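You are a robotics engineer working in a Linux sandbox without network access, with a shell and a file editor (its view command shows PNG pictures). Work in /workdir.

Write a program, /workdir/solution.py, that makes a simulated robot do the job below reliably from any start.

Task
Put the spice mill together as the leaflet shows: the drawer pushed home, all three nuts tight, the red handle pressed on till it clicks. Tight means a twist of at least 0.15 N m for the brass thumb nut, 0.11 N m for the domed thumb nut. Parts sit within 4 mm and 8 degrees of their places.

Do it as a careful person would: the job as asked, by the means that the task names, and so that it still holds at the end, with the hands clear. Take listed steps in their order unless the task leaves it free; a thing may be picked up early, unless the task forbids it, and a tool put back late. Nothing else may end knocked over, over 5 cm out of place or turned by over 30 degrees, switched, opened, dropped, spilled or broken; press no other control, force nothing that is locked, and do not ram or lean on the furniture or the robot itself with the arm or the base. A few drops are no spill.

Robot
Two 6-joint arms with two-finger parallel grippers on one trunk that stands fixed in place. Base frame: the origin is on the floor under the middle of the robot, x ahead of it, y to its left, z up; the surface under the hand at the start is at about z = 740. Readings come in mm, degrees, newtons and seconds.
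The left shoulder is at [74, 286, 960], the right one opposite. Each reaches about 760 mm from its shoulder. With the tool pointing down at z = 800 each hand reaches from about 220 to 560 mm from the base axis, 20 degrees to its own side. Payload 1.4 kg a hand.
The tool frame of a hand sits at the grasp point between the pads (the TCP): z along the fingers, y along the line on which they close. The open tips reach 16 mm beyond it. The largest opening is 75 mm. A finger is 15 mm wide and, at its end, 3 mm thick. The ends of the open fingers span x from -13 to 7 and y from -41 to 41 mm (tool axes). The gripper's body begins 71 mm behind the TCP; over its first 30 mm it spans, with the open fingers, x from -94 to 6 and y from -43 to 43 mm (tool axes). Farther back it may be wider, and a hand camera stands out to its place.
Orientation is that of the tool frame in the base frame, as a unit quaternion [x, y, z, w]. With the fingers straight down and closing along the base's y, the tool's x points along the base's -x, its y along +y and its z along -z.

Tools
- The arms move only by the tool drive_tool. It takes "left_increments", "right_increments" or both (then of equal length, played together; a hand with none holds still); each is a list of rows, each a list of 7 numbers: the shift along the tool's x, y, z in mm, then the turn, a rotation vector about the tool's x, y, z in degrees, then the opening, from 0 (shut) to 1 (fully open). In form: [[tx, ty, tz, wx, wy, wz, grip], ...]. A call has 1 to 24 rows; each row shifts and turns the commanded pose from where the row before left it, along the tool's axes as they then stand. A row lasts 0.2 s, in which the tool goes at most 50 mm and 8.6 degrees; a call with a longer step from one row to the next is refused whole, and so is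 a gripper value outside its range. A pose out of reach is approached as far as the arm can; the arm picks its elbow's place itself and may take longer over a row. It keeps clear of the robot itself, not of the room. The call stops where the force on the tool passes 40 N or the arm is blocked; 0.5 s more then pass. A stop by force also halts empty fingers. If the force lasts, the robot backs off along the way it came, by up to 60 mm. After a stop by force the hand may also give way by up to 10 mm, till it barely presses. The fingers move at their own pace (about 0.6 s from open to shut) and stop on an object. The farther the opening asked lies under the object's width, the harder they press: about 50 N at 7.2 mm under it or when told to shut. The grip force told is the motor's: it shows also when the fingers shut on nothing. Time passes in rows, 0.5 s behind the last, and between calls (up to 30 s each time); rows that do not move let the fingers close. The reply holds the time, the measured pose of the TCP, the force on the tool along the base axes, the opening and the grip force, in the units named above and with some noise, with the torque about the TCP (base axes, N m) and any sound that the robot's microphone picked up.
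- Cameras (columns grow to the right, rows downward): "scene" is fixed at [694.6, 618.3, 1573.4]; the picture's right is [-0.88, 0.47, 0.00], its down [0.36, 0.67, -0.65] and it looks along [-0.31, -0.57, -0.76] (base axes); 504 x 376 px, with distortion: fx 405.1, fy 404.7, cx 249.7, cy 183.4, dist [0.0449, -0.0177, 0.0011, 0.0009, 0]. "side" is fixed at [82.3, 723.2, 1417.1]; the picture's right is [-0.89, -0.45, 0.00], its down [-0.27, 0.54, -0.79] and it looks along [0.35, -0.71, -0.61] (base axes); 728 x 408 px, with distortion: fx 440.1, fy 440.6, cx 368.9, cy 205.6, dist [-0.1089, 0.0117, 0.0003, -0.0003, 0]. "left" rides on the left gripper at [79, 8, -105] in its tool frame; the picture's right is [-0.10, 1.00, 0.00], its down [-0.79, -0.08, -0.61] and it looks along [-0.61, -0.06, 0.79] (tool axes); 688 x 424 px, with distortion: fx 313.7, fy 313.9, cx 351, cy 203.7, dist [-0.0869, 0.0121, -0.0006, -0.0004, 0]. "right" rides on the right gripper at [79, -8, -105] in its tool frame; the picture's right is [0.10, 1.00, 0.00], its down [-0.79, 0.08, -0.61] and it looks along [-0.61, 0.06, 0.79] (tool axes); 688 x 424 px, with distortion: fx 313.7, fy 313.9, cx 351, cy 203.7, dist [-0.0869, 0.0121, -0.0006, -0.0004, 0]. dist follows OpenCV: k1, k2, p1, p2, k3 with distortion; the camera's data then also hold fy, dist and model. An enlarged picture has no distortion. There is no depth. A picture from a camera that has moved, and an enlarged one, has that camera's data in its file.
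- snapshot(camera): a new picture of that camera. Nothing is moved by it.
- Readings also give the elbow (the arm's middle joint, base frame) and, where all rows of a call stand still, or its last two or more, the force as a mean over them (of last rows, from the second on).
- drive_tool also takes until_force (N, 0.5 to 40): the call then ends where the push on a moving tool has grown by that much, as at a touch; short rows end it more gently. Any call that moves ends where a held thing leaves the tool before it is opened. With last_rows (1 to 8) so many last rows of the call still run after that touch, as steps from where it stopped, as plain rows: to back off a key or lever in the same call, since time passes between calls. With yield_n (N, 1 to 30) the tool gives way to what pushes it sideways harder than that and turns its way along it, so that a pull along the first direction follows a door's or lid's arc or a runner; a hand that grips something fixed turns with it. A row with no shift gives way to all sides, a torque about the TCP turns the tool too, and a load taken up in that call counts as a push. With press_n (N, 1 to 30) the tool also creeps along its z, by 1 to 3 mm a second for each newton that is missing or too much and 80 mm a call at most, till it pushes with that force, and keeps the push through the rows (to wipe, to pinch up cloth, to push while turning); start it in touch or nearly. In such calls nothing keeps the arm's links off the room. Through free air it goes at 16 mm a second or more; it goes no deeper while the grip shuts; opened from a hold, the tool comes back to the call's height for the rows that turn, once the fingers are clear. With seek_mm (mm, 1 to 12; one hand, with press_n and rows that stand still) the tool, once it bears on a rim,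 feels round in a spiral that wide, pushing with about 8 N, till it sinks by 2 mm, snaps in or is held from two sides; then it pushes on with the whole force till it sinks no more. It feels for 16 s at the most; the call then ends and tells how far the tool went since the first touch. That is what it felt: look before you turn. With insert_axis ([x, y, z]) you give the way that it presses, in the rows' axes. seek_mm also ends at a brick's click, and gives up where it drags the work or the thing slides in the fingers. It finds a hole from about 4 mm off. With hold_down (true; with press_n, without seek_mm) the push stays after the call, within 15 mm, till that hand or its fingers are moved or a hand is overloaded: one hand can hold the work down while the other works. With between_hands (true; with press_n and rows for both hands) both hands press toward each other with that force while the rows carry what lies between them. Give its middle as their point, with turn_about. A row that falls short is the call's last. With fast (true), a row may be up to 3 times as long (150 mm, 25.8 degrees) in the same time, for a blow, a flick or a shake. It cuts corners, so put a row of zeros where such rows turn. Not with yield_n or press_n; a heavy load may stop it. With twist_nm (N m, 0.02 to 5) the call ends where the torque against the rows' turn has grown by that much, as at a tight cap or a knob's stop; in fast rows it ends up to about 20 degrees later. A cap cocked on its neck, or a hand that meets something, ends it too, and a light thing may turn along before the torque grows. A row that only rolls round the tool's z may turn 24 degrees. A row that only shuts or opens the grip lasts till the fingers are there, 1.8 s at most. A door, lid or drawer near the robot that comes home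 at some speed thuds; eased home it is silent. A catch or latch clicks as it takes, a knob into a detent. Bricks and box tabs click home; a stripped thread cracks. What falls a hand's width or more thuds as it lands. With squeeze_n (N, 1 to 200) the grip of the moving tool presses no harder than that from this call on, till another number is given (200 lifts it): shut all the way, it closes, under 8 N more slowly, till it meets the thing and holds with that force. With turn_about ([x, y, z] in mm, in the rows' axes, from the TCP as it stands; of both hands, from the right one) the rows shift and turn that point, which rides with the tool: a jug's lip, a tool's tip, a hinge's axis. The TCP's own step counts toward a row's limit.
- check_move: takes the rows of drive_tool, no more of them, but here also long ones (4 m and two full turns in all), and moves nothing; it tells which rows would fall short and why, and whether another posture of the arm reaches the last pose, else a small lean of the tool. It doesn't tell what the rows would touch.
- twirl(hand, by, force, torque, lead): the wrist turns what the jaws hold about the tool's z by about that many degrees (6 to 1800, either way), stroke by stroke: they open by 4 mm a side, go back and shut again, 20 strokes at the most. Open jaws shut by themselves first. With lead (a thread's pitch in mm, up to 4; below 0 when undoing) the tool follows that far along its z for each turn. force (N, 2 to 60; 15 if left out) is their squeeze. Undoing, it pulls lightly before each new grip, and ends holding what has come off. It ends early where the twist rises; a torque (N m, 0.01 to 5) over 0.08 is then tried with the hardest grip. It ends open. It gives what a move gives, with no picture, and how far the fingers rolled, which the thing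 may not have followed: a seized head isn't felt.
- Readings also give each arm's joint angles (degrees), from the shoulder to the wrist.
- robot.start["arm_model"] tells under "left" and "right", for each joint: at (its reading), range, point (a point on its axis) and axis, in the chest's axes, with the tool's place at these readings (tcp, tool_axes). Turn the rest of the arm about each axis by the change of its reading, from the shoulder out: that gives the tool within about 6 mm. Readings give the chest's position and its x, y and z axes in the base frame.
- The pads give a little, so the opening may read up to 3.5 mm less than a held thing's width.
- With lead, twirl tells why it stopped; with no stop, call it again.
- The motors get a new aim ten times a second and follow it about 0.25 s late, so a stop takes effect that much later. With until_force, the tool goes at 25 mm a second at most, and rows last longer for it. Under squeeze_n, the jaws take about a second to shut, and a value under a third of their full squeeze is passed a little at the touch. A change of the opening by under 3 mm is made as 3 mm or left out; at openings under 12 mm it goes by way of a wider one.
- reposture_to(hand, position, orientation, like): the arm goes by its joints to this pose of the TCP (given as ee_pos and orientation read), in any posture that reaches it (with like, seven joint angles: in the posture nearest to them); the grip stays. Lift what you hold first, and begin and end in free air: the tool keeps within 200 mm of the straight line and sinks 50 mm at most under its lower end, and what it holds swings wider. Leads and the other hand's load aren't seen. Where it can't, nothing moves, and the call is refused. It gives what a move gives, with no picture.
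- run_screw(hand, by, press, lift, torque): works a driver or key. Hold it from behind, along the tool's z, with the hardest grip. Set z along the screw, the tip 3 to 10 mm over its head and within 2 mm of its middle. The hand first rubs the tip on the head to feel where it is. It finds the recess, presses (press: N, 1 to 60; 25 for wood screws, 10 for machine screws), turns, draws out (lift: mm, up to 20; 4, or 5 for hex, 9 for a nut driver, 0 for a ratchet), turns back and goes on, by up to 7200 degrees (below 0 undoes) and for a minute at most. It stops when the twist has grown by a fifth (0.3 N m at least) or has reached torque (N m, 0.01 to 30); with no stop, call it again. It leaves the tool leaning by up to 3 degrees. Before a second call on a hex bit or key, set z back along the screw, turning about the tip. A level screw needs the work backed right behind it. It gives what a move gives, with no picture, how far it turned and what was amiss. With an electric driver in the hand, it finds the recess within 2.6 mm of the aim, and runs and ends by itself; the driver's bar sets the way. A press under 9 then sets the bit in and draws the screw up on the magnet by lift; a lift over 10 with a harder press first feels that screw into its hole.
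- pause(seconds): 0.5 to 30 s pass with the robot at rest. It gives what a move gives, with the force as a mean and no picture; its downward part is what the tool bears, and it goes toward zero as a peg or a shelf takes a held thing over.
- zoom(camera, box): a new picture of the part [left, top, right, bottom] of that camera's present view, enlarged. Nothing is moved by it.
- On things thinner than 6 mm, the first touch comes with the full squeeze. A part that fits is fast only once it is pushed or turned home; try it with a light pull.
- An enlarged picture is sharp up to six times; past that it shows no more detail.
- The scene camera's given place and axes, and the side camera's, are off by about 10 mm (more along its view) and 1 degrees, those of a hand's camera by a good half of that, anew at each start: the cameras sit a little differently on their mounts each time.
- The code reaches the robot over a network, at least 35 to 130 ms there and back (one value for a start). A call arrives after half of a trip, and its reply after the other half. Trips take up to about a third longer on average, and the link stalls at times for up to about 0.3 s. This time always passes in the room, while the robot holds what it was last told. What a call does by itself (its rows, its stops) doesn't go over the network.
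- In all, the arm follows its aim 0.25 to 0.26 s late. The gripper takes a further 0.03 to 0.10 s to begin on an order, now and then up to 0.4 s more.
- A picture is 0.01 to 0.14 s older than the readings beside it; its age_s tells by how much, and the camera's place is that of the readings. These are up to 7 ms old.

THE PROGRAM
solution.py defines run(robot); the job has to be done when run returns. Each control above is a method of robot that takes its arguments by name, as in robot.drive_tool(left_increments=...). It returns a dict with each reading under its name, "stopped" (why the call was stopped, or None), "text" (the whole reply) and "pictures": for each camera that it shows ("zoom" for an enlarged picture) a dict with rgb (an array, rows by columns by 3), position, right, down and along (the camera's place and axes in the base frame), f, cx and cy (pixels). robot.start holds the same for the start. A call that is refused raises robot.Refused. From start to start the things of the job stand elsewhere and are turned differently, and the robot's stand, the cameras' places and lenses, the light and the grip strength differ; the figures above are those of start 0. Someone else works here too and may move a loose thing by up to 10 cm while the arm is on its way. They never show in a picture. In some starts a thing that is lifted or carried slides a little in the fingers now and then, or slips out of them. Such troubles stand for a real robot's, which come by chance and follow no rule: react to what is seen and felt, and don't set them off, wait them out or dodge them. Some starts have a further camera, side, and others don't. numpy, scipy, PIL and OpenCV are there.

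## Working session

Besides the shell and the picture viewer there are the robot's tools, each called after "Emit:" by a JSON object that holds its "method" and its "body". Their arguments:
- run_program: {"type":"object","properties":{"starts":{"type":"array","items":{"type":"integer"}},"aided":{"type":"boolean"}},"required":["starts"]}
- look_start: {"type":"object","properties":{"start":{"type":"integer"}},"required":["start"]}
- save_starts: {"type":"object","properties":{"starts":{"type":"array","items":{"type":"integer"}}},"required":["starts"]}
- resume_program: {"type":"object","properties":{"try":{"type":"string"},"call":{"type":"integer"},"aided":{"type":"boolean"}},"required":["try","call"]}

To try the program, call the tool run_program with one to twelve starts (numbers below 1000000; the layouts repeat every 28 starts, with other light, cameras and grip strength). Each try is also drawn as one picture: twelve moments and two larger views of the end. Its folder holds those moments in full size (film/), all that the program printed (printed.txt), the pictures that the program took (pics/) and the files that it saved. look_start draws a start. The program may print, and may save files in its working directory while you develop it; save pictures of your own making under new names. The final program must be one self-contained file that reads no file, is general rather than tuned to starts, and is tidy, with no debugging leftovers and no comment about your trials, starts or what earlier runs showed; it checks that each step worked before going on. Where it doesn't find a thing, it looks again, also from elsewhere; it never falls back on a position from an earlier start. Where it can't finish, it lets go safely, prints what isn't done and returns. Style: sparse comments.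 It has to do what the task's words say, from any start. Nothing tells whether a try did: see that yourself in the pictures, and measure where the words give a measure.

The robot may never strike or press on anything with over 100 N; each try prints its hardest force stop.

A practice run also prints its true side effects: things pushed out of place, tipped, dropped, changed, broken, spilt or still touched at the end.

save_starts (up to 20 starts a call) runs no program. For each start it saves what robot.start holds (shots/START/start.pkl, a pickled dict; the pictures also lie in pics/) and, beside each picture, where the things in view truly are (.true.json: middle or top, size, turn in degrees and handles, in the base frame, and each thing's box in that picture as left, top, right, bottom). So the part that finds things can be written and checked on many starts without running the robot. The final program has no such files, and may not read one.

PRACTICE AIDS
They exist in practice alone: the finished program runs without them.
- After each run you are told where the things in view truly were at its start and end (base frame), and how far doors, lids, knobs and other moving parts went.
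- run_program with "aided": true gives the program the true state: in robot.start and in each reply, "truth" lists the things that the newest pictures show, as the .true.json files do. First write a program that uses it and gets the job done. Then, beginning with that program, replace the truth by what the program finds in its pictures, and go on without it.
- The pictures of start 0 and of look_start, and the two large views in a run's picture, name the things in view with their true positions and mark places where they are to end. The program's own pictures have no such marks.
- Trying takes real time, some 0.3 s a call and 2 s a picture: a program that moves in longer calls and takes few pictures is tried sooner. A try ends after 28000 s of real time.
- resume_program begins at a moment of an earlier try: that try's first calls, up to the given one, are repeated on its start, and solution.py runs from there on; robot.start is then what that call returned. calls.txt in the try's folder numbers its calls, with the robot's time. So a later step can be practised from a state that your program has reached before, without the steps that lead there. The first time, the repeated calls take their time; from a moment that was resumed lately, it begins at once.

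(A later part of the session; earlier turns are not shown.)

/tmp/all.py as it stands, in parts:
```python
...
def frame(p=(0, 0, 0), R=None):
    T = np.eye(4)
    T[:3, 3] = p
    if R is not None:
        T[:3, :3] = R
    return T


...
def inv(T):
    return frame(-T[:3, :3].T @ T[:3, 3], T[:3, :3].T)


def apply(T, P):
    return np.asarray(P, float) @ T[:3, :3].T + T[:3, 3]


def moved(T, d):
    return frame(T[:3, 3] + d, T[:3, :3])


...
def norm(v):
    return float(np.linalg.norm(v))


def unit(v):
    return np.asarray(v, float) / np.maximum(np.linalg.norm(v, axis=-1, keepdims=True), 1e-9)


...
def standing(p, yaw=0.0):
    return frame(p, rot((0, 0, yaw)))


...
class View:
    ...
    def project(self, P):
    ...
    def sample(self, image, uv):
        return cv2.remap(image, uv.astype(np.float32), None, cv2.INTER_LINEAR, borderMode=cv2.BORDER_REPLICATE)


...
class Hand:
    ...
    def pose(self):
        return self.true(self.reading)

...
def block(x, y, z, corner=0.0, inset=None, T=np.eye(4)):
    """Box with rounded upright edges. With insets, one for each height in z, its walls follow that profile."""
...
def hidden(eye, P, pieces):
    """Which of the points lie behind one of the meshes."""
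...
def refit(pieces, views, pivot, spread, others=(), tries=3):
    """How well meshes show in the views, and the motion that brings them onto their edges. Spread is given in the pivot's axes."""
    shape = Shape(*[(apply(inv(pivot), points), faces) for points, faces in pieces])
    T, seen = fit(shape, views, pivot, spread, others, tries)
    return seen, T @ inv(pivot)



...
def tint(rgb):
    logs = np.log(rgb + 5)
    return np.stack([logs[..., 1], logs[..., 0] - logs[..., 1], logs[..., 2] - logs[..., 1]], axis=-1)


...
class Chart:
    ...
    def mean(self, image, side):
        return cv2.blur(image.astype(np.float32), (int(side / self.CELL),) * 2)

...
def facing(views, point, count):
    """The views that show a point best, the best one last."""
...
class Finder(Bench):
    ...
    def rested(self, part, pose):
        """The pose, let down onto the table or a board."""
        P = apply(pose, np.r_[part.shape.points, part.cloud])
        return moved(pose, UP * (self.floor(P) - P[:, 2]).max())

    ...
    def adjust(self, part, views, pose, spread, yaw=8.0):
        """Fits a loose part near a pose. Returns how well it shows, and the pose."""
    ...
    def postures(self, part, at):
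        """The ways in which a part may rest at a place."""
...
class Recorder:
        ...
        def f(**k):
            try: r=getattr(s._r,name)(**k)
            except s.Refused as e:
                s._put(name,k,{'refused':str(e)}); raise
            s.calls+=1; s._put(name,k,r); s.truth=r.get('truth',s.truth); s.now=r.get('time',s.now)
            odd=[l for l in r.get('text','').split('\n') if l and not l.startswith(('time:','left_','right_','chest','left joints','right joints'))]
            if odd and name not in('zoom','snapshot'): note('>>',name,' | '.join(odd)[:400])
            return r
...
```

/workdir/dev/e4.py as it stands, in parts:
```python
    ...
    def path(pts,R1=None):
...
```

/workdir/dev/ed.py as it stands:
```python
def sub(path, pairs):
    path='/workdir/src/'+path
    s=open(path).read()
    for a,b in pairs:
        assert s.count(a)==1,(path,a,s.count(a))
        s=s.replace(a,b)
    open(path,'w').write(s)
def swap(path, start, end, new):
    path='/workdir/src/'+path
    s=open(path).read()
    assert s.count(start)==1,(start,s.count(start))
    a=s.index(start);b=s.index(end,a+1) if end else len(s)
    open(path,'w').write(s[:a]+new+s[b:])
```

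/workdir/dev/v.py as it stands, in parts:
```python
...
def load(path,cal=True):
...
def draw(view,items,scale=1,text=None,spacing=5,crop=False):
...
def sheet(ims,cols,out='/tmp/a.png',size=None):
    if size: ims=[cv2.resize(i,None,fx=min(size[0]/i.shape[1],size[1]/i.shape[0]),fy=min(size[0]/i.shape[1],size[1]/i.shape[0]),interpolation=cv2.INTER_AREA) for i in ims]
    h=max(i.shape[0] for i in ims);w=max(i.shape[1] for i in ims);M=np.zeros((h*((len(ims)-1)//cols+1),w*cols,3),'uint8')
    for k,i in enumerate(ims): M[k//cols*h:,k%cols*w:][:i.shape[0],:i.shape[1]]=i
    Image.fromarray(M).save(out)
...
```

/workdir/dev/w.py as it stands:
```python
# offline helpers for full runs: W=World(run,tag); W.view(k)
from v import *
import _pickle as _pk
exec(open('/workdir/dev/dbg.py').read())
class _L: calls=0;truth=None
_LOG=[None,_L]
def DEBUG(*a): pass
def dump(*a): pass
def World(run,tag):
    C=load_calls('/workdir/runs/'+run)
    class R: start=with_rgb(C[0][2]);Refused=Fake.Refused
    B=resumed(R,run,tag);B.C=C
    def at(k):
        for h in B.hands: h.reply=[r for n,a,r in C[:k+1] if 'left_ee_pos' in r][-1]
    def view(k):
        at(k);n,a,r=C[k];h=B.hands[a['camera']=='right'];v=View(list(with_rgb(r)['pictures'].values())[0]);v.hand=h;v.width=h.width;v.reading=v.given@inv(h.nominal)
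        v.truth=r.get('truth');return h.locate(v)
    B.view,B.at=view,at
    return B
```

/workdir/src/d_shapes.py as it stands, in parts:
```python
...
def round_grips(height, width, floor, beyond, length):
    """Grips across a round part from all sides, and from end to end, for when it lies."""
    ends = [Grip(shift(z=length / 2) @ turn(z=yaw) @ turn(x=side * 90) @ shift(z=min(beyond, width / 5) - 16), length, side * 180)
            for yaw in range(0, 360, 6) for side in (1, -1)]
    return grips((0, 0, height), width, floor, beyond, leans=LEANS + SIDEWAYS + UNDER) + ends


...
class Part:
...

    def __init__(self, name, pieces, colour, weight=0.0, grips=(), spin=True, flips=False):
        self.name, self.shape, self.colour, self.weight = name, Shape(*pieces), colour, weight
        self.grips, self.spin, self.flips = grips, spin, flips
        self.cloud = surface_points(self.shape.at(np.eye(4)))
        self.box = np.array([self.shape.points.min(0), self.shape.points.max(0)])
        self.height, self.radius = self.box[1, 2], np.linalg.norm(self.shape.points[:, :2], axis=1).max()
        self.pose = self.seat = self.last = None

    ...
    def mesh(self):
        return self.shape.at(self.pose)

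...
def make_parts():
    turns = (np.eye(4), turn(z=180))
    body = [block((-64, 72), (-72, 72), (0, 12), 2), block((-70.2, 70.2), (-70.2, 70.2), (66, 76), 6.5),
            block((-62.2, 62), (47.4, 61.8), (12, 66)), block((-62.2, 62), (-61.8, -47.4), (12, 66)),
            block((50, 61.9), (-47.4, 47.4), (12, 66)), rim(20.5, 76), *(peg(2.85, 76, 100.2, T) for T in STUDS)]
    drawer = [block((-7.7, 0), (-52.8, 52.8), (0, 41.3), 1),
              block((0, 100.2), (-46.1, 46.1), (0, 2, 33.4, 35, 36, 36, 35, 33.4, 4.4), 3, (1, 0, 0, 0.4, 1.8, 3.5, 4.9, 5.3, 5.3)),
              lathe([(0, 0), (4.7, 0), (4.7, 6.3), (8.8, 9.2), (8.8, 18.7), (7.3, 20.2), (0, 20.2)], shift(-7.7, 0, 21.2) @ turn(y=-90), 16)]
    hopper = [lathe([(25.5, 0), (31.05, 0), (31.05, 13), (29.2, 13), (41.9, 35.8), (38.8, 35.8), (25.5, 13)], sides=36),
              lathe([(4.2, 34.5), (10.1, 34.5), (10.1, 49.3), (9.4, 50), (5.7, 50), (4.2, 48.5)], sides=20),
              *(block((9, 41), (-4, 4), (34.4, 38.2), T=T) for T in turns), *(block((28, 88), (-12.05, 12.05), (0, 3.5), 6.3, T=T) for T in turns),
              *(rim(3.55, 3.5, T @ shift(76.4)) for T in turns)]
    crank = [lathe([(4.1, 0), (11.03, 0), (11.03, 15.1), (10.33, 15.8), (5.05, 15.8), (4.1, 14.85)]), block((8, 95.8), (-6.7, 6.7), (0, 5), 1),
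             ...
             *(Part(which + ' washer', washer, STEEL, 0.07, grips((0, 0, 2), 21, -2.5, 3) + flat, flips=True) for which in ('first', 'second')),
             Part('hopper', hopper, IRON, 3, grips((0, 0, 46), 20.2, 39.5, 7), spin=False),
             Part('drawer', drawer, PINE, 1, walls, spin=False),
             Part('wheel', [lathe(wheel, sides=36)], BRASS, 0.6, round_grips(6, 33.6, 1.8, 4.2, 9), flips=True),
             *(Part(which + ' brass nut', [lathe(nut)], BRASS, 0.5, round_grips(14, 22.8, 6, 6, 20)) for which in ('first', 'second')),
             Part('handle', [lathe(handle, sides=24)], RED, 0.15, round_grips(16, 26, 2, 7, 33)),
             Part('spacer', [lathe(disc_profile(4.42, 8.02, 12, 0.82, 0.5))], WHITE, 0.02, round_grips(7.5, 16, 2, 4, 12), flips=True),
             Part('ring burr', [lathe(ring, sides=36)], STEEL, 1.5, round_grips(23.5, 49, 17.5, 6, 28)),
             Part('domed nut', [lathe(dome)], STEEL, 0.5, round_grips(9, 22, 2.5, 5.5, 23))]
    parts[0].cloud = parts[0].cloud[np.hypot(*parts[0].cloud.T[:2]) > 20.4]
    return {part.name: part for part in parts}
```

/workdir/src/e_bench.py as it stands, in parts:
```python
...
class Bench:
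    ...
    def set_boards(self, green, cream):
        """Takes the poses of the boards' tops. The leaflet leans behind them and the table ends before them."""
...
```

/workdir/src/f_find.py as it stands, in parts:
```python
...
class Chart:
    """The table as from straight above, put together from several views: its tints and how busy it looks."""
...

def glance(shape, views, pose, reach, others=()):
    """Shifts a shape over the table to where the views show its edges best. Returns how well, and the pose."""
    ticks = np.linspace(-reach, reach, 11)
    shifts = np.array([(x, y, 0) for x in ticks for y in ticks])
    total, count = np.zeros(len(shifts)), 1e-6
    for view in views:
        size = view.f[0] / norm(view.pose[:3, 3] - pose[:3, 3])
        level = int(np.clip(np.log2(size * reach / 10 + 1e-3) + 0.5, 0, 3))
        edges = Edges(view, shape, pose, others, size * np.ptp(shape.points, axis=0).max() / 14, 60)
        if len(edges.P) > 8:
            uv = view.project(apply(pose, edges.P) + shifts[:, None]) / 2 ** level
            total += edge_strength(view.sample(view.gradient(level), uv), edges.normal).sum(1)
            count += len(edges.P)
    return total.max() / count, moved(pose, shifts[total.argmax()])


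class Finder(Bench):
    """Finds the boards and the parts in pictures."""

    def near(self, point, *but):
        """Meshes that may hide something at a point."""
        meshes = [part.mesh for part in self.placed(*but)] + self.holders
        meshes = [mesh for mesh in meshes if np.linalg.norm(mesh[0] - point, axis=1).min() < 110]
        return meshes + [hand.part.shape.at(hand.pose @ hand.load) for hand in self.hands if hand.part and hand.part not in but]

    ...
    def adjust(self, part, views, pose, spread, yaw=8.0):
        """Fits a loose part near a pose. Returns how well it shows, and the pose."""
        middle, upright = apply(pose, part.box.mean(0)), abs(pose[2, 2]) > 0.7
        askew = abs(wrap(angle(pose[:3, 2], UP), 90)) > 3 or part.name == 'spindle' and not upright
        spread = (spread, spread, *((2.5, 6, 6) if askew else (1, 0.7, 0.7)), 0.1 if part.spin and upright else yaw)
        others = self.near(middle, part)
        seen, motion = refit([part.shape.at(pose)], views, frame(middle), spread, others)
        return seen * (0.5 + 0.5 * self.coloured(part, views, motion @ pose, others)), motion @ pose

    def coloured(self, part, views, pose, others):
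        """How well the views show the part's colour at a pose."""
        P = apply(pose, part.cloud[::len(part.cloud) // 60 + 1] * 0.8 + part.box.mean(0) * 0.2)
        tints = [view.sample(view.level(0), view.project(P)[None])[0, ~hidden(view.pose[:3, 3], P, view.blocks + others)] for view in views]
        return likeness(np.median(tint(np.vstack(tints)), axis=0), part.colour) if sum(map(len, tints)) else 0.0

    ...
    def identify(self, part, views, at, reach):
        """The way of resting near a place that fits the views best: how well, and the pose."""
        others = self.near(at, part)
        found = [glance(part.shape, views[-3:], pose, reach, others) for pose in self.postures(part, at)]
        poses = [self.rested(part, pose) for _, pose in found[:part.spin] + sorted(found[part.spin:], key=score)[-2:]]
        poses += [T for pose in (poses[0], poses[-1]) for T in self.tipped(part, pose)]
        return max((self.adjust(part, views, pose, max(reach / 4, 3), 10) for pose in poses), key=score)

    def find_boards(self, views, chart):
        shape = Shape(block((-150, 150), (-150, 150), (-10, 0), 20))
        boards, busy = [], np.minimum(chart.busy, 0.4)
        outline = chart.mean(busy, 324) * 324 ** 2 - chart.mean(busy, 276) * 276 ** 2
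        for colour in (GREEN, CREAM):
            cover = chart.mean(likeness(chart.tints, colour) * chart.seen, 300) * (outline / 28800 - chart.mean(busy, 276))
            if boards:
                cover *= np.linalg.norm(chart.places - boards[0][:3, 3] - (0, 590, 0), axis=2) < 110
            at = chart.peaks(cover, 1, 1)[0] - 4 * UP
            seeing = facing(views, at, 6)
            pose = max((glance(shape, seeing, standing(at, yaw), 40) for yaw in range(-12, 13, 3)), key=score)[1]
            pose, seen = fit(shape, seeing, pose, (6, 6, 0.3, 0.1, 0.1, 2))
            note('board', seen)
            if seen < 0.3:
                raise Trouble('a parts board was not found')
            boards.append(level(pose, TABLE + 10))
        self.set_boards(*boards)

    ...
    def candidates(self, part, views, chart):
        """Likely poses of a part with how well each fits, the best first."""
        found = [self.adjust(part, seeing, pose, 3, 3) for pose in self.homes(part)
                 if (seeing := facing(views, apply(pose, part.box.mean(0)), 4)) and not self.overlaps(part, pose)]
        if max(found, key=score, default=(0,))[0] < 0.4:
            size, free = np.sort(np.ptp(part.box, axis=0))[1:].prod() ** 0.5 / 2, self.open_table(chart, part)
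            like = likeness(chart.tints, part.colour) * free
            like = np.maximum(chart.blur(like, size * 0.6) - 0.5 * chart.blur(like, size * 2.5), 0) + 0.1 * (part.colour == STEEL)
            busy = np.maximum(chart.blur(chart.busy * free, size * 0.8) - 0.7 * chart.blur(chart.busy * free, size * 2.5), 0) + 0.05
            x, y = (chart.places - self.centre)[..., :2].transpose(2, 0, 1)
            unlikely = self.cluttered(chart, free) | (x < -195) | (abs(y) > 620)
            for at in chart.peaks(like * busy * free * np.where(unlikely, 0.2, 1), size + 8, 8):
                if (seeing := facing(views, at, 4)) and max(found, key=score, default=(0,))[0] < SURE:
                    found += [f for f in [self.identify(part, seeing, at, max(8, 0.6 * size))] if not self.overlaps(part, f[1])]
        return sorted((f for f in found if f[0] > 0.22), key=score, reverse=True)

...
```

```bash
cd /workdir/dev; export OMP_NUM_THREADS=1; cat > /tmp/m.py <<'E'
def skyward(eye, P, mesh):
    """How far (0 to 1) the ways from the eye to some points are turned upwards by a mirror."""
    corners = mesh[0][mesh[1]] - eye
    corners = corners[np.linalg.det(corners) < -1e-3]
    shares = (P - eye) @ np.linalg.inv(corners).transpose(2, 1, 0)
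    nearness = shares.sum(0) * (shares.min(0) >= 0)
    rays, normals = unit(P - eye), unit(np.cross(corners[:, 1] - corners[:, 0], corners[:, 2] - corners[:, 0]))[nearness.argmax(1)]
    return nearness.any(1) * np.clip(0.5 + 1.5 * (rays[:, 2] - 2 * (rays * normals).sum(1) * normals[:, 2]), 0, 1)


def gleam(part, views, pose, reach, parts=False):
    """Shifts a mirror-bright part over the table to where the views best show the room and its lamps in it. Returns how well, and the pose."""
    ticks = np.linspace(-1, 1, 9)
    shifts, total = np.array([(x, y, 0) for x in ticks for y in ticks]) * reach, 0
    grid = np.array([(x, y) for x in range(-9, 10) for y in range(-9, 10) if x * x + y * y < 85]) * part.radius / 6
    log=[]
    for view in views:
        eye, P = view.pose[:3, 3], apply(pose, part.box.mean(0)) + grid @ view.pose[:3, :2].T
        sky = skyward(eye, P, part.shape.at(pose))
        level = int(np.clip(np.log2(view.f[0] / norm(eye - P[0]) * part.radius / 6), 0, 3))
        tints = tint(view.sample(view.level(level), view.project(P + shifts[:, None]) / 2 ** level))
        blue = tints[..., 0] + tints[..., 2]
        lamp = np.take_along_axis(tints, (blue * (sky > 0.5)).argmax(1)[:, None, None], 1)[:, 0]
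        glint = np.clip(((blue * (sky > 0.5)).max(1) - np.percentile(blue, 75, axis=1)) / 0.6, 0, 1)
        white = 1 / (1 + ((lamp[:, 1:] / 0.25) ** 2).sum(1) ** 2)
        tints, sky = tints - tints.mean(1, keepdims=True), sky - sky.mean()
        cross = sky @ tints
        shown = (np.linalg.solve(tints.transpose(0, 2, 1) @ tints + 0.03 * np.eye(3), cross[..., None])[..., 0] * cross).sum(1) / (sky @ sky)
        total += shown * glint * white / len(views)
        log.append((shown,glint,white))
    k=total.argmax()
    if parts: return np.array(log)[...,k].mean(0)
    return total.max(), moved(pose, shifts[total.argmax()])
E
cat > /tmp/x.py <<'E'
import sys;sys.path.insert(0,'/workdir/dev')
from w import *
exec(open('/tmp/m.py').read())
def note(*a): pass
ims=[]
for run,ks in [('031_start34',(49,51)),('031_start34',(58,60)),('031_start32',(49,51)),('031_start33',(111,113)),('031_start36',(51,53)),('031_start38',(53,)),('031_start39',(67,69)),('031_start39',(187,189)),('031_start40',(50,52)),('031_start41',(50,52)),('031_start39',(77,79)),('031_start33',(66,68))]:
    B=World(run,'calibrated');B0=World(run,0) if os.path.exists(f'../runs/{run}/state_0.pkl') else None
    B.set_boards(*B0.boards)
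    ks=[k for k in range(ks[-1]-4,ks[-1]+1) if B.C[k][0]=='zoom'][-2:]
    V=[B.view(k) for k in ks];part=B.parts['domed nut']
    line=[l for l in open(f'../runs/{run}/out.txt') if l.startswith('[%d '%ks[-1]) and 'examine domed' in l][0]
    at=np.array(line.split('[')[3].split(']')[0].split(),float)
    t=time.time()
    F=[gleam(part,V,p,10) for p in B.postures(part,at)]
    F=[gleam(part,V,B.rested(part,p),2) for s,p in F]
    s,p=max(F,key=score)
    print(run,ks,np.array([F[0][0],max(f[0] for f in F[1:])]),gleam(part,V,p,0,1),apply(p,part.box.mean(0))-at,'%.1f'%(time.time()-t))
    ims+=[draw(V[-1],[(part.shape,p)],text='%.2f'%s)]
sheet(ims,3,size=(500,308))
E
python3 /tmp/x.py
```

```text
031_start34 [49, 51] [0.75 0.84] [0.84 1.   1.  ] [ 0.   -2.   -1.21] 0.3
031_start34 [58, 60] [0.11 0.17] [0.29 0.85 0.87] [-6.   6.  -1.1] 0.3
031_start32 [49, 51] [0.72 0.81] [0.81 1.   1.  ] [ 1.5  -0.5  -0.43] 0.3
031_start33 [111, 113] [0.63 0.74] [0.74 1.   1.  ] [-3.    4.    2.02] 0.3
031_start36 [49, 53] [0.71 0.79] [0.8 1.  1. ] [-1.    3.   -0.42] 0.3
031_start38 [51, 53] [0.07 0.09] [0.1  0.46 0.73] [-10.   -10.5   -0.02] 0.3
031_start39 [67, 69] [0.03 0.12] [0.28 0.41 1.  ] [-12.   -11.5    2.65] 0.3
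031_start39 [187, 189] [0.7  0.79] [0.8 1.  1. ] [ 0.    1.   -1.41] 0.3
031_start40 [49, 52] [0.75 0.79] [0.79 1.   1.  ] [-2.5   0.   -0.55] 0.2
031_start41 [49, 52] [0.67 0.78] [0.77 1.   1.  ] [ 0.  -1.   0.3] 0.2
031_start39 [76, 79] [0.12 0.15] [0.31 0.54 0.91] [-11.     7.    -0.85] 0.3
031_start33 [65, 68] [0.1  0.18] [0.35 0.51 0.95] [-12.    -7.     0.13] 0.3
```

View /tmp/a.png

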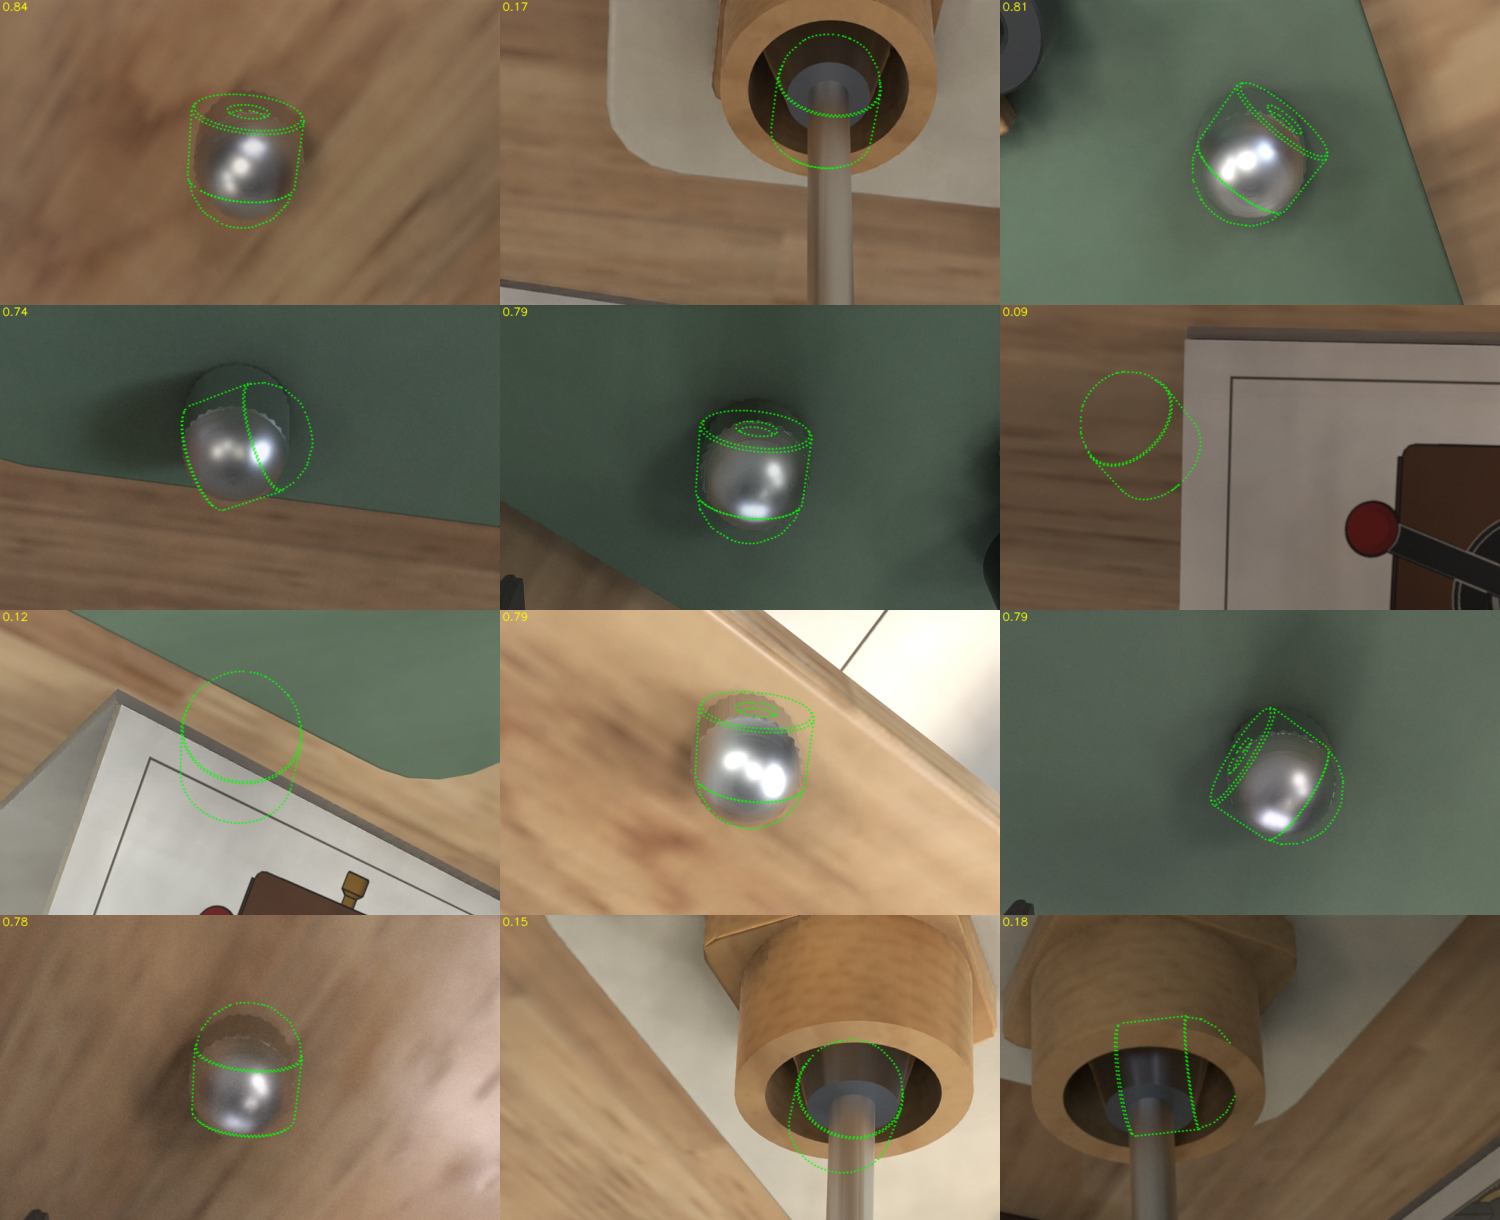

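```bash
cd /workdir/dev; export OMP_NUM_THREADS=1; cat > /tmp/x.py <<'E'
import sys;sys.path.insert(0,'/workdir/dev')
from v import *
H,V=load('/workdir/runs/008_start0')
print([v.tag for v in V if 'dom' in v.tag])
ims=[v.rgb for v in V if 'dom' in v.tag]
from w import *
for run in ('031_start28','028_start0'):
  B=World(run,0);part=B.parts['domed nut'];print(part.middle,part.pose[:3,2])
  W=[B.view(k) for k in range(1,47) if B.C[k][0]=='snapshot']
  for v in facing(W,part.middle,4):
    u=v.project(part.middle).astype(int);r=int(v.f[0]*25/norm(v.pose[:3,3]-part.middle));ims.append(cv2.resize(v.rgb[max(u[1]-r,0):u[1]+r,max(u[0]-r,0):u[0]+r],(300,300),interpolation=cv2.INTER_CUBIC))
sheet(ims,4,size=(380,260))
E
python3 /tmp/x.py
```

```text
['close domed thumb nut right None', 'close domed thumb nut right None', 'close domed thumb nut right None']
[ 434.99 -580.83  751.37] [ 0. -0.  1.]
[ 431.89 -581.54  750.54] [-0.87 -0.49 -0.  ]
```

View /tmp/a.png

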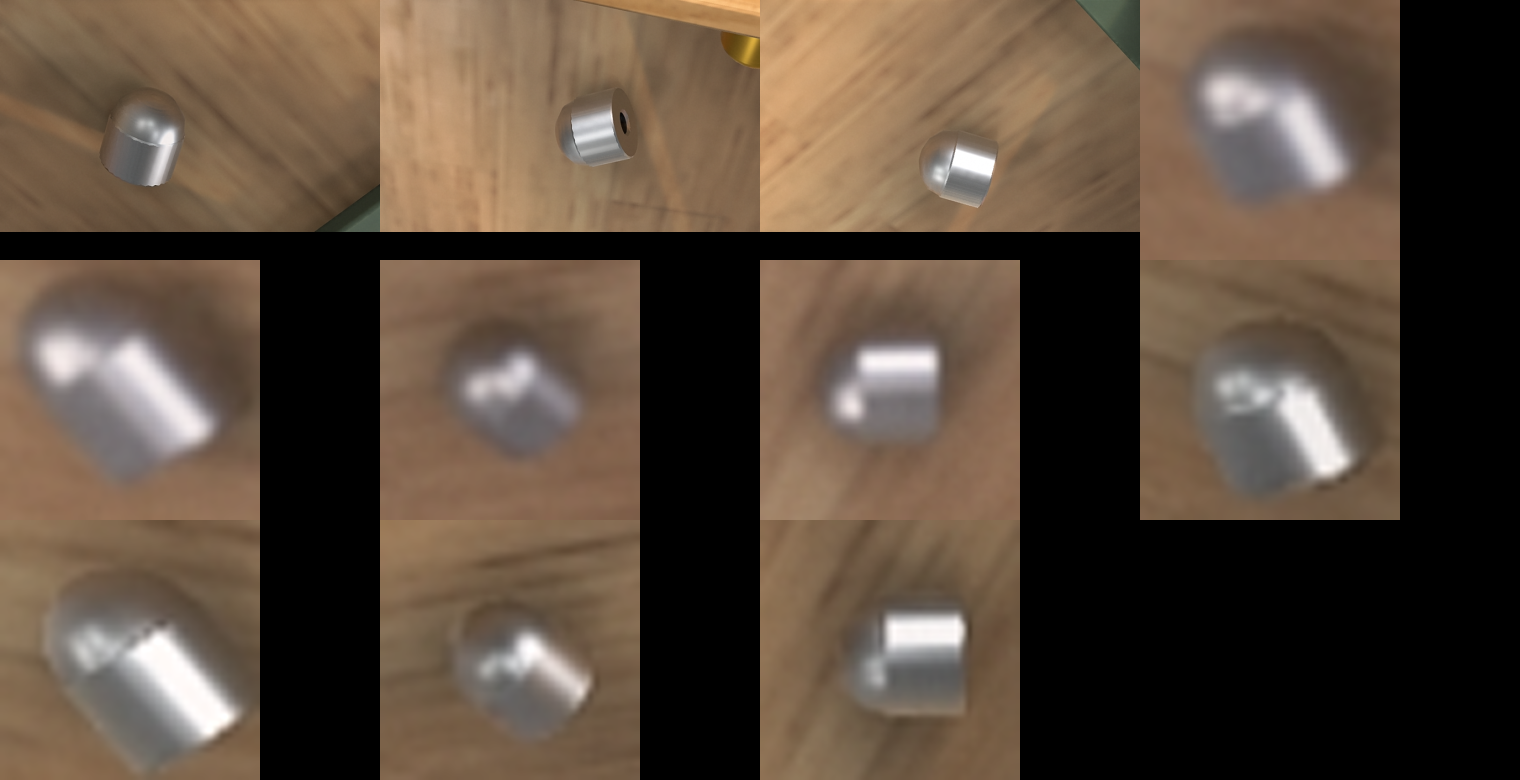

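```bash
cd /workdir/dev; export OMP_NUM_THREADS=1; sed -i 's/np.clip(0.5 + 1.5 \* (rays/np.clip(PA[0] + PA[1] * (rays/' /tmp/m.py; cat > /tmp/x.py <<'E'
import sys;sys.path.insert(0,'/workdir/dev')
from w import *
exec(open('/tmp/m.py').read())
def note(*a): pass
D=[]
for run,k in [('031_start34',51),('031_start32',51),('031_start33',113),('031_start36',53),('031_start39',189),('031_start40',52),('031_start41',52)]:
    B=World(run,0)
    ks=[j for j in range(k-4,k+1) if B.C[j][0]=='zoom'][-2:]
    line=[l for l in open(f'../runs/{run}/out.txt') if l.startswith('[%d '%k) and 'examine domed' in l][0]
    at=np.array(line.split('[')[3].split(']')[0].split(),float)
    D.append((run+' zoom',B,[B.view(j) for j in ks],at))
    D.append((run+' one',B,[B.view(k)],at))
for run in ('031_start31','031_start35','031_start37','031_start36','031_start28','028_start0'):
    B=World(run,0);at=B.parts['domed nut'].middle
    D.append((run+' survey',B,facing([B.view(k) for k in range(1,47) if B.C[k][0]=='snapshot'],at,4),at))
H,V=load('/workdir/runs/008_start0');V=[v for v in V if 'dom' in v.tag]
D.append(('lying zoom',B,V[:2],at));D.append(('lying zoom',B,V[1:],at))
for v in V: D.append(('lying one',B,[v],at))
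for name,B,V,at in D:
    part=B.parts['domed nut'];out=[]
    for PA in ((0.5,1.5),(0.8,1.5),(1.1,1.5),(0.7,0.8),(0.9,0.8),(1.4,1.5)):
        F=[gleam(part,V,p,10) for p in B.postures(part,at)]
        F=[gleam(part,V,B.rested(part,p),2) for s,p in F]
        k=1+np.argmax([f[0] for f in F[1:]])
        out.append('%.2f %.2f %3d |'%(F[0][0],F[k][0],30*(k-1)))
        if PA==(0.8,1.5): e=[B.adjust(part,V,F[j][1],1.5,10)[0] for j in (0,k)]
    print('%-20s'%name,*out,np.array(e))
E
python3 /tmp/x.py
```

```text
031_start34 zoom     0.75 0.84 300 | 0.79 0.80 300 | 0.79 0.73 300 | 0.82 0.82 300 | 0.82 0.75 300 | 0.79 0.68 300 | [0.32 0.12]
031_start34 one      0.75 0.84 300 | 0.79 0.80 300 | 0.81 0.77 270 | 0.83 0.83 270 | 0.85 0.80 270 | 0.81 0.73 270 | [0.33 0.12]
031_start32 zoom     0.72 0.81 300 | 0.75 0.79  90 | 0.77 0.76 240 | 0.79 0.81 300 | 0.80 0.77 240 | 0.80 0.72   0 | [0.3  0.15]
031_start32 one      0.74 0.85 270 | 0.78 0.85 270 | 0.80 0.82 270 | 0.82 0.87 270 | 0.84 0.83 270 | 0.83 0.77 270 | [0.33 0.16]
031_start33 zoom     0.63 0.74 120 | 0.69 0.75 180 | 0.75 0.74 180 | 0.75 0.76 120 | 0.77 0.74 180 | 0.77 0.71 180 | [0.45 0.18]
031_start33 one      0.66 0.83 270 | 0.72 0.83 270 | 0.81 0.80 270 | 0.78 0.83 270 | 0.81 0.79 300 | 0.82 0.78 180 | [0.5  0.15]
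031_start36 zoom     0.71 0.79 120 | 0.76 0.79 180 | 0.79 0.79 180 | 0.80 0.81 180 | 0.82 0.80 180 | 0.83 0.75 180 | [0.42 0.18]
031_start36 one      0.71 0.82 180 | 0.77 0.82 180 | 0.81 0.82 180 | 0.81 0.85 180 | 0.85 0.83 180 | 0.85 0.79 180 | [0.45 0.17]
031_start39 zoom     0.70 0.79  30 | 0.76 0.79  90 | 0.79 0.77  90 | 0.81 0.81   0 | 0.82 0.78  90 | 0.81 0.74  90 | [0.34 0.12]
031_start39 one      0.71 0.84   0 | 0.78 0.83   0 | 0.82 0.82 330 | 0.83 0.86   0 | 0.85 0.84 330 | 0.84 0.79 330 | [0.37 0.1 ]
031_start40 zoom     0.75 0.79 180 | 0.80 0.77 180 | 0.80 0.74 180 | 0.83 0.79 180 | 0.82 0.74 180 | 0.80 0.68 180 | [0.27 0.17]
031_start40 one      0.77 0.83  90 | 0.81 0.79 240 | 0.81 0.75  90 | 0.83 0.81  90 | 0.83 0.75 180 | 0.82 0.69 150 | [0.39 0.15]
031_start41 zoom     0.67 0.78 300 | 0.68 0.73 300 | 0.65 0.66 120 | 0.70 0.75 300 | 0.67 0.68 270 | 0.63 0.61 270 | [0.23 0.14]
031_start41 one      0.77 0.83 120 | 0.79 0.77 120 | 0.76 0.70  90 | 0.81 0.79  90 | 0.79 0.71  90 | 0.74 0.63  90 | [0.37 0.15]
031_start31 survey   0.71 0.79 180 | 0.78 0.81 180 | 0.81 0.80 180 | 0.79 0.83 180 | 0.77 0.78 180 | 0.78 0.75 180 | [0.51 0.5 ]
031_start35 survey   0.77 0.74 150 | 0.80 0.73 150 | 0.80 0.71 150 | 0.84 0.76 150 | 0.84 0.73   0 | 0.81 0.69   0 | [0.49 0.47]
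031_start37 survey   0.73 0.80   0 | 0.77 0.79   0 | 0.82 0.76   0 | 0.83 0.81   0 | 0.84 0.77   0 | 0.83 0.71   0 | [0.59 0.41]
031_start36 survey   0.75 0.79 120 | 0.78 0.80 120 | 0.82 0.77 120 | 0.83 0.81 300 | 0.81 0.78 330 | 0.82 0.73 330 | [0.44 0.36]
031_start28 survey   0.53 0.73 210 | 0.61 0.77 210 | 0.67 0.78 210 | 0.64 0.79 210 | 0.64 0.79 210 | 0.66 0.77 210 | [0.48 0.47]
028_start0 survey    0.57 0.79 210 | 0.65 0.82 210 | 0.72 0.84 210 | 0.68 0.85 210 | 0.69 0.86 210 | 0.70 0.83 210 | [0.49 0.56]
lying zoom           0.62 0.82 210 | 0.68 0.84 210 | 0.72 0.86 210 | 0.72 0.88 210 | 0.71 0.87 210 | 0.72 0.84 210 | [0.17 0.45]
lying zoom           0.62 0.81  90 | 0.70 0.83 210 | 0.77 0.86 210 | 0.75 0.87 210 | 0.77 0.87 210 | 0.79 0.84 210 | [0.2  0.51]
lying one            0.61 0.88 210 | 0.67 0.92 210 | 0.72 0.93 210 | 0.72 0.95 210 | 0.79 0.93 210 | 0.77 0.91 210 | [0.17 0.49]
lying one            0.63 0.82  90 | 0.71 0.83 210 | 0.77 0.85 210 | 0.76 0.86 210 | 0.77 0.86 210 | 0.77 0.83 210 | [0.22 0.59]
lying one            0.62 0.83 210 | 0.72 0.88 210 | 0.80 0.89 210 | 0.77 0.90 210 | 0.80 0.90 210 | 0.82 0.87 210 | [0.18 0.47]
```

```bash
cd /workdir/dev; export OMP_NUM_THREADS=1; cat > /tmp/e.py <<'E'
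import sys;sys.path.insert(0,'/workdir/dev')
from ed import *
sub('f_find.py',[('''def glance(shape, views, pose, reach, others=()):''','''def glance(shape, views, pose, reach, others):'''),
('''class Finder(Bench):''','''def skyward(eye, P, mesh):
    """How far (0 to 1) a mirror turns the ways from the eye to some points away from the table."""
    corners = mesh[0][mesh[1]] - eye
    corners = corners[np.linalg.det(corners) < -1e-3]
    shares = (P - eye) @ np.linalg.inv(corners).transpose(2, 1, 0)
    nearness = shares.sum(0) * (shares.min(0) >= 0)
    rays, normals = unit(P - eye), unit(np.cross(corners[:, 1] - corners[:, 0], corners[:, 2] - corners[:, 0]))[nearness.argmax(1)]
    return nearness.any(1) * np.clip(0.95 + 0.9 * (rays[:, 2] - 2 * (rays * normals).sum(1) * normals[:, 2]), 0, 1)


def gleam(shape, views, pose, reach, others):
    """Like glance, for a polished shape whose edges hardly show: it goes by the room and the lamps that are mirrored in it."""
    ticks, step = np.linspace(-reach, reach, 9), np.ptp(shape.points, axis=0).max() / 12.5
    shifts = np.array([(x, y, 0) for x in ticks for y in ticks])
    grid = step * np.array([(x, y) for x in range(-9, 10) for y in range(-9, 10) if x * x + y * y < 85])
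    total, count = np.zeros(len(shifts)), 1e-6
    for view in views:
        eye, P = view.pose[:3, 3], apply(pose, (shape.points.min(0) + shape.points.max(0)) / 2) + grid @ view.pose[:3, :2].T
        P = P[~hidden(eye, P, view.blocks + others)]
        sky = skyward(eye, P, shape.at(pose))
        if 25 < sky.sum() < 0.6 * len(P):
            level = int(np.clip(np.log2(view.f[0] * step / norm(eye - P[0])), 0, 3))
            tints = tint(view.sample(view.level(level), view.project(P + shifts[:, None]) / 2 ** level))
            blue = tints[..., 0] + tints[..., 2]
            lamp = tints[np.arange(len(shifts)), (blue * (sky > 0.5)).argmax(1)]
            glint = np.clip((lamp[:, 0] + lamp[:, 2] - np.percentile(blue, 75, axis=1)) / 0.6, 0, 1) / (1 + ((lamp[:, 1:] / 0.25) ** 2).sum(1) ** 2)
            tints, sky = tints - tints.mean(1, keepdims=True), unit(sky - sky.mean())
            weights = np.linalg.solve(tints.transpose(0, 2, 1) @ tints + 0.03 * np.eye(3), (sky @ tints)[..., None])
            total += glint * ((tints @ weights)[..., 0] @ sky)
            count += 1
    return total.max() / count, moved(pose, shifts[total.argmax()])


class Finder(Bench):'''),
('''        spread = (spread, spread, *((2.5, 6, 6) if askew else (1, 0.7, 0.7)), 0.1 if part.spin and upright else yaw)
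        others = self.near(middle, part)
        seen, motion = refit([part.shape.at(pose)], views, frame(middle), spread, others)
        return seen * (0.5 + 0.5 * self.coloured(part, views, motion @ pose, others)), motion @ pose
''','''        others = self.near(middle, part)
        for reach in (1.6 * spread, 2) if part.polished else ():
            (bright, pose), spread = gleam(part.shape, views, pose, reach, others), 1
        spread = (spread, spread, *((2.5, 6, 6) if askew else (1, 0.7, 0.7)), 0.1 if part.spin and upright else yaw)
        seen, motion = refit([part.shape.at(pose)], views, frame(middle), spread, others)
        if part.polished:
            return bright * (0.35 + 0.7 * seen), motion @ pose
        return seen * (0.5 + 0.5 * self.coloured(part, views, motion @ pose, others)), motion @ pose
'''),
("found = [glance(part.shape, views[-3:], pose, reach, others) for pose in self.postures(part, at)]",
 "found = [(gleam if part.polished else glance)(part.shape, views[-3:], pose, reach, others) for pose in self.postures(part, at)]"),
("standing(at, yaw), 40) for yaw","standing(at, yaw), 40, []) for yaw"),
('''            for at in chart.peaks(like * busy * free * np.where(unlikely, 0.2, 1), size + 8, 8):
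''','''            peaks = chart.peaks(like * busy * free * np.where(unlikely, 0.2, 1), size + 8, 50 if part.polished else 8)
            if part.polished:
                gleams = [gleam(part.shape, facing(views, at, 3), self.postures(part, at)[0], 12, [])[0] for at in peaks]
                note('gleams', np.argsort(gleams)[:-4:-1], np.sort(gleams)[:-4:-1])
                peaks = [peaks[k] for k in np.argsort(gleams)[:-4:-1]]
            for at in peaks:
''')])
sub('d_shapes.py',[("spin=True, flips=False):","spin=True, flips=False, polished=False):"),
("self.grips, self.spin, self.flips = grips, spin, flips","self.grips, self.spin, self.flips, self.polished = grips, spin, flips, polished"),
("round_grips(9, 22, 2.5, 5.5, 23))]","round_grips(9, 22, 2.5, 5.5, 23), polished=True)]"),
("block((50, 61.9), (-47.4, 47.4), (12, 66)), rim","block((50, 61.9), (-47.4, 47.4), (12, 66)), block((-62.1, -50), (-47.4, 47.4), (50.4, 66)),\n            rim")])
E
python3 /tmp/e.py; cat > t10.py <<'E'
# dome search on the recorded surveys
from w import *
def note(*a):
    if a[0]=='gleams': print('  ',*a)
for d in sys.argv[1:] or sorted(glob.glob('/workdir/runs/031_start*'))+sorted(glob.glob('/workdir/runs/028_start*')):
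    run=d.split('/')[-1]
    try: B=World(run,0)
    except Exception as e: print(run,e);continue
    V=[B.view(k) for k in range(1,47) if B.C[k][0]=='snapshot'];part=B.parts['domed nut'];part.pose=None
    T=[t for v in V for t in v.truth or [] if 'domed' in t['name']][0]
    t=time.time();F=B.candidates(part,V,Chart(V))
    print(run,T['centre'],T['tilt'],[(round(s,2),apply(p,part.box.mean(0)).round(),round(p[2,2],1)) for s,p in F],'%.1f'%(time.time()-t))
E
python3 t10.py | sed 's/np.float64//g; s/array//g'
```

```text
gleams [ 0 33 18] [0.68 0.36 0.14]
031_start28 [441.0, -570.0, 751.0] 90 [((0.57), ([ 431., -582.,  750.]), (0.0)), ((0.53), ([ 429., -576.,  750.]), (0.0))] 4.5
gleams [ 0 13 24] [0.75 0.2  0.18]
031_start31 [559.0, -377.0, 761.0] 0 [((0.56), ([ 562., -379.,  761.]), (1.0))] 4.3
gleams [0 1 8] [0.8  0.24 0.19]
031_start32 [458.0, -185.0, 761.0] 0 [((0.56), ([ 454., -185.,  761.]), (1.0))] 6.0
gleams [ 0 44 26] [0.8  0.28 0.24]
031_start33 [504.0, -496.0, 762.0] 0 [((0.54), ([ 491., -513.,  761.]), (1.0))] 4.6
gleams [ 0 10  1] [0.77 0.13 0.11]
031_start34 [305.0, -266.0, 751.0] 0 [((0.57), ([ 293., -271.,  751.]), (1.0))] 4.7
gleams [ 0 32  3] [0.79 0.7  0.16]
031_start35 [482.0, -97.0, 751.0] 0 [((0.58), ([ 477., -107.,  751.]), (1.0)), ((0.58), ([ 478., -107.,  751.]), (1.0))] 4.4
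gleams [ 0  1 39] [0.85 0.38 0.17]
031_start36 [475.0, -247.0, 761.0] 0 [((0.56), ([ 473., -243.,  761.]), (1.0))] 4.3
gleams [ 2 28  9] [0.83 0.33 0.18]
031_start37 [306.0, -313.0, 751.0] 0 [((0.65), ([ 305., -310.,  751.]), (1.0))] 3.3
gleams [ 0  5 19] [0.85 0.21 0.17]
031_start38 [371.0, -368.0, 761.0] 0 [((0.56), ([ 360., -377.,  761.]), (1.0))] 4.2
gleams [ 0 46 15] [0.69 0.42 0.28]
031_start39 [303.0, -229.0, 751.0] 0 [((0.61), ([ 290., -229.,  751.]), (1.0))] 3.1
gleams [ 0 13 10] [0.85 0.18 0.18]
031_start40 [349.0, -271.0, 761.0] 0 [((0.53), ([ 344., -265.,  761.]), (1.0))] 4.4
gleams [ 0  5 16] [0.82 0.16 0.14]
031_start41 [405.0, -241.0, 751.0] 0 [((0.53), ([ 412., -237.,  751.]), (1.0))] 4.4
gleams [45  0 39] [0.71 0.7  0.46]
028_start0 [441.0, -570.0, 751.0] 90 [((0.67), ([ 432., -582.,  750.]), (0.0)), ((0.53), ([ 432., -577.,  749.]), (-0.0))] 3.7
gleams [ 3 47 34] [0.79 0.15 0.14]
028_start1 [376.0, -210.0, 751.0] 0 [((0.68), ([ 362., -215.,  751.]), (1.0))] 3.3
028_start10 [Errno 2] No such file or directory: '/workdir/runs/028_start10/state_0.pkl'
028_start11 [Errno 2] No such file or directory: '/workdir/runs/028_start11/state_0.pkl'
gleams [ 0 39 49] [0.82 0.81 0.16]
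028_start2 [512.0, -328.0, 761.0] 0 [((0.6), ([ 499., -337.,  761.]), (1.0)), ((0.59), ([ 499., -337.,  761.]), (1.0))] 4.2
028_start3 [Errno 2] No such file or directory: '/workdir/runs/028_start3/state_0.pkl'
028_start4 [Errno 2] No such file or directory: '/workdir/runs/028_start4/state_0.pkl'
gleams [ 0 39 35] [0.76 0.16 0.16]
028_start5 [504.0, -496.0, 762.0] 0 [((0.64), ([ 491., -513.,  761.]), (1.0))] 3.1
gleams [ 0 45 37] [0.84 0.15 0.12]
028_start6 [305.0, -266.0, 751.0] 0 [((0.61), ([ 293., -271.,  751.]), (1.0))] 3.1
028_start7 [Errno 2] No such file or directory: '/workdir/runs/028_start7/state_0.pkl'
028_start8 [Errno 2] No such file or directory: '/workdir/runs/028_start8/state_0.pkl'
028_start9 [Errno 2] No such file or directory: '/workdir/runs/028_start9/state_0.pkl'
```

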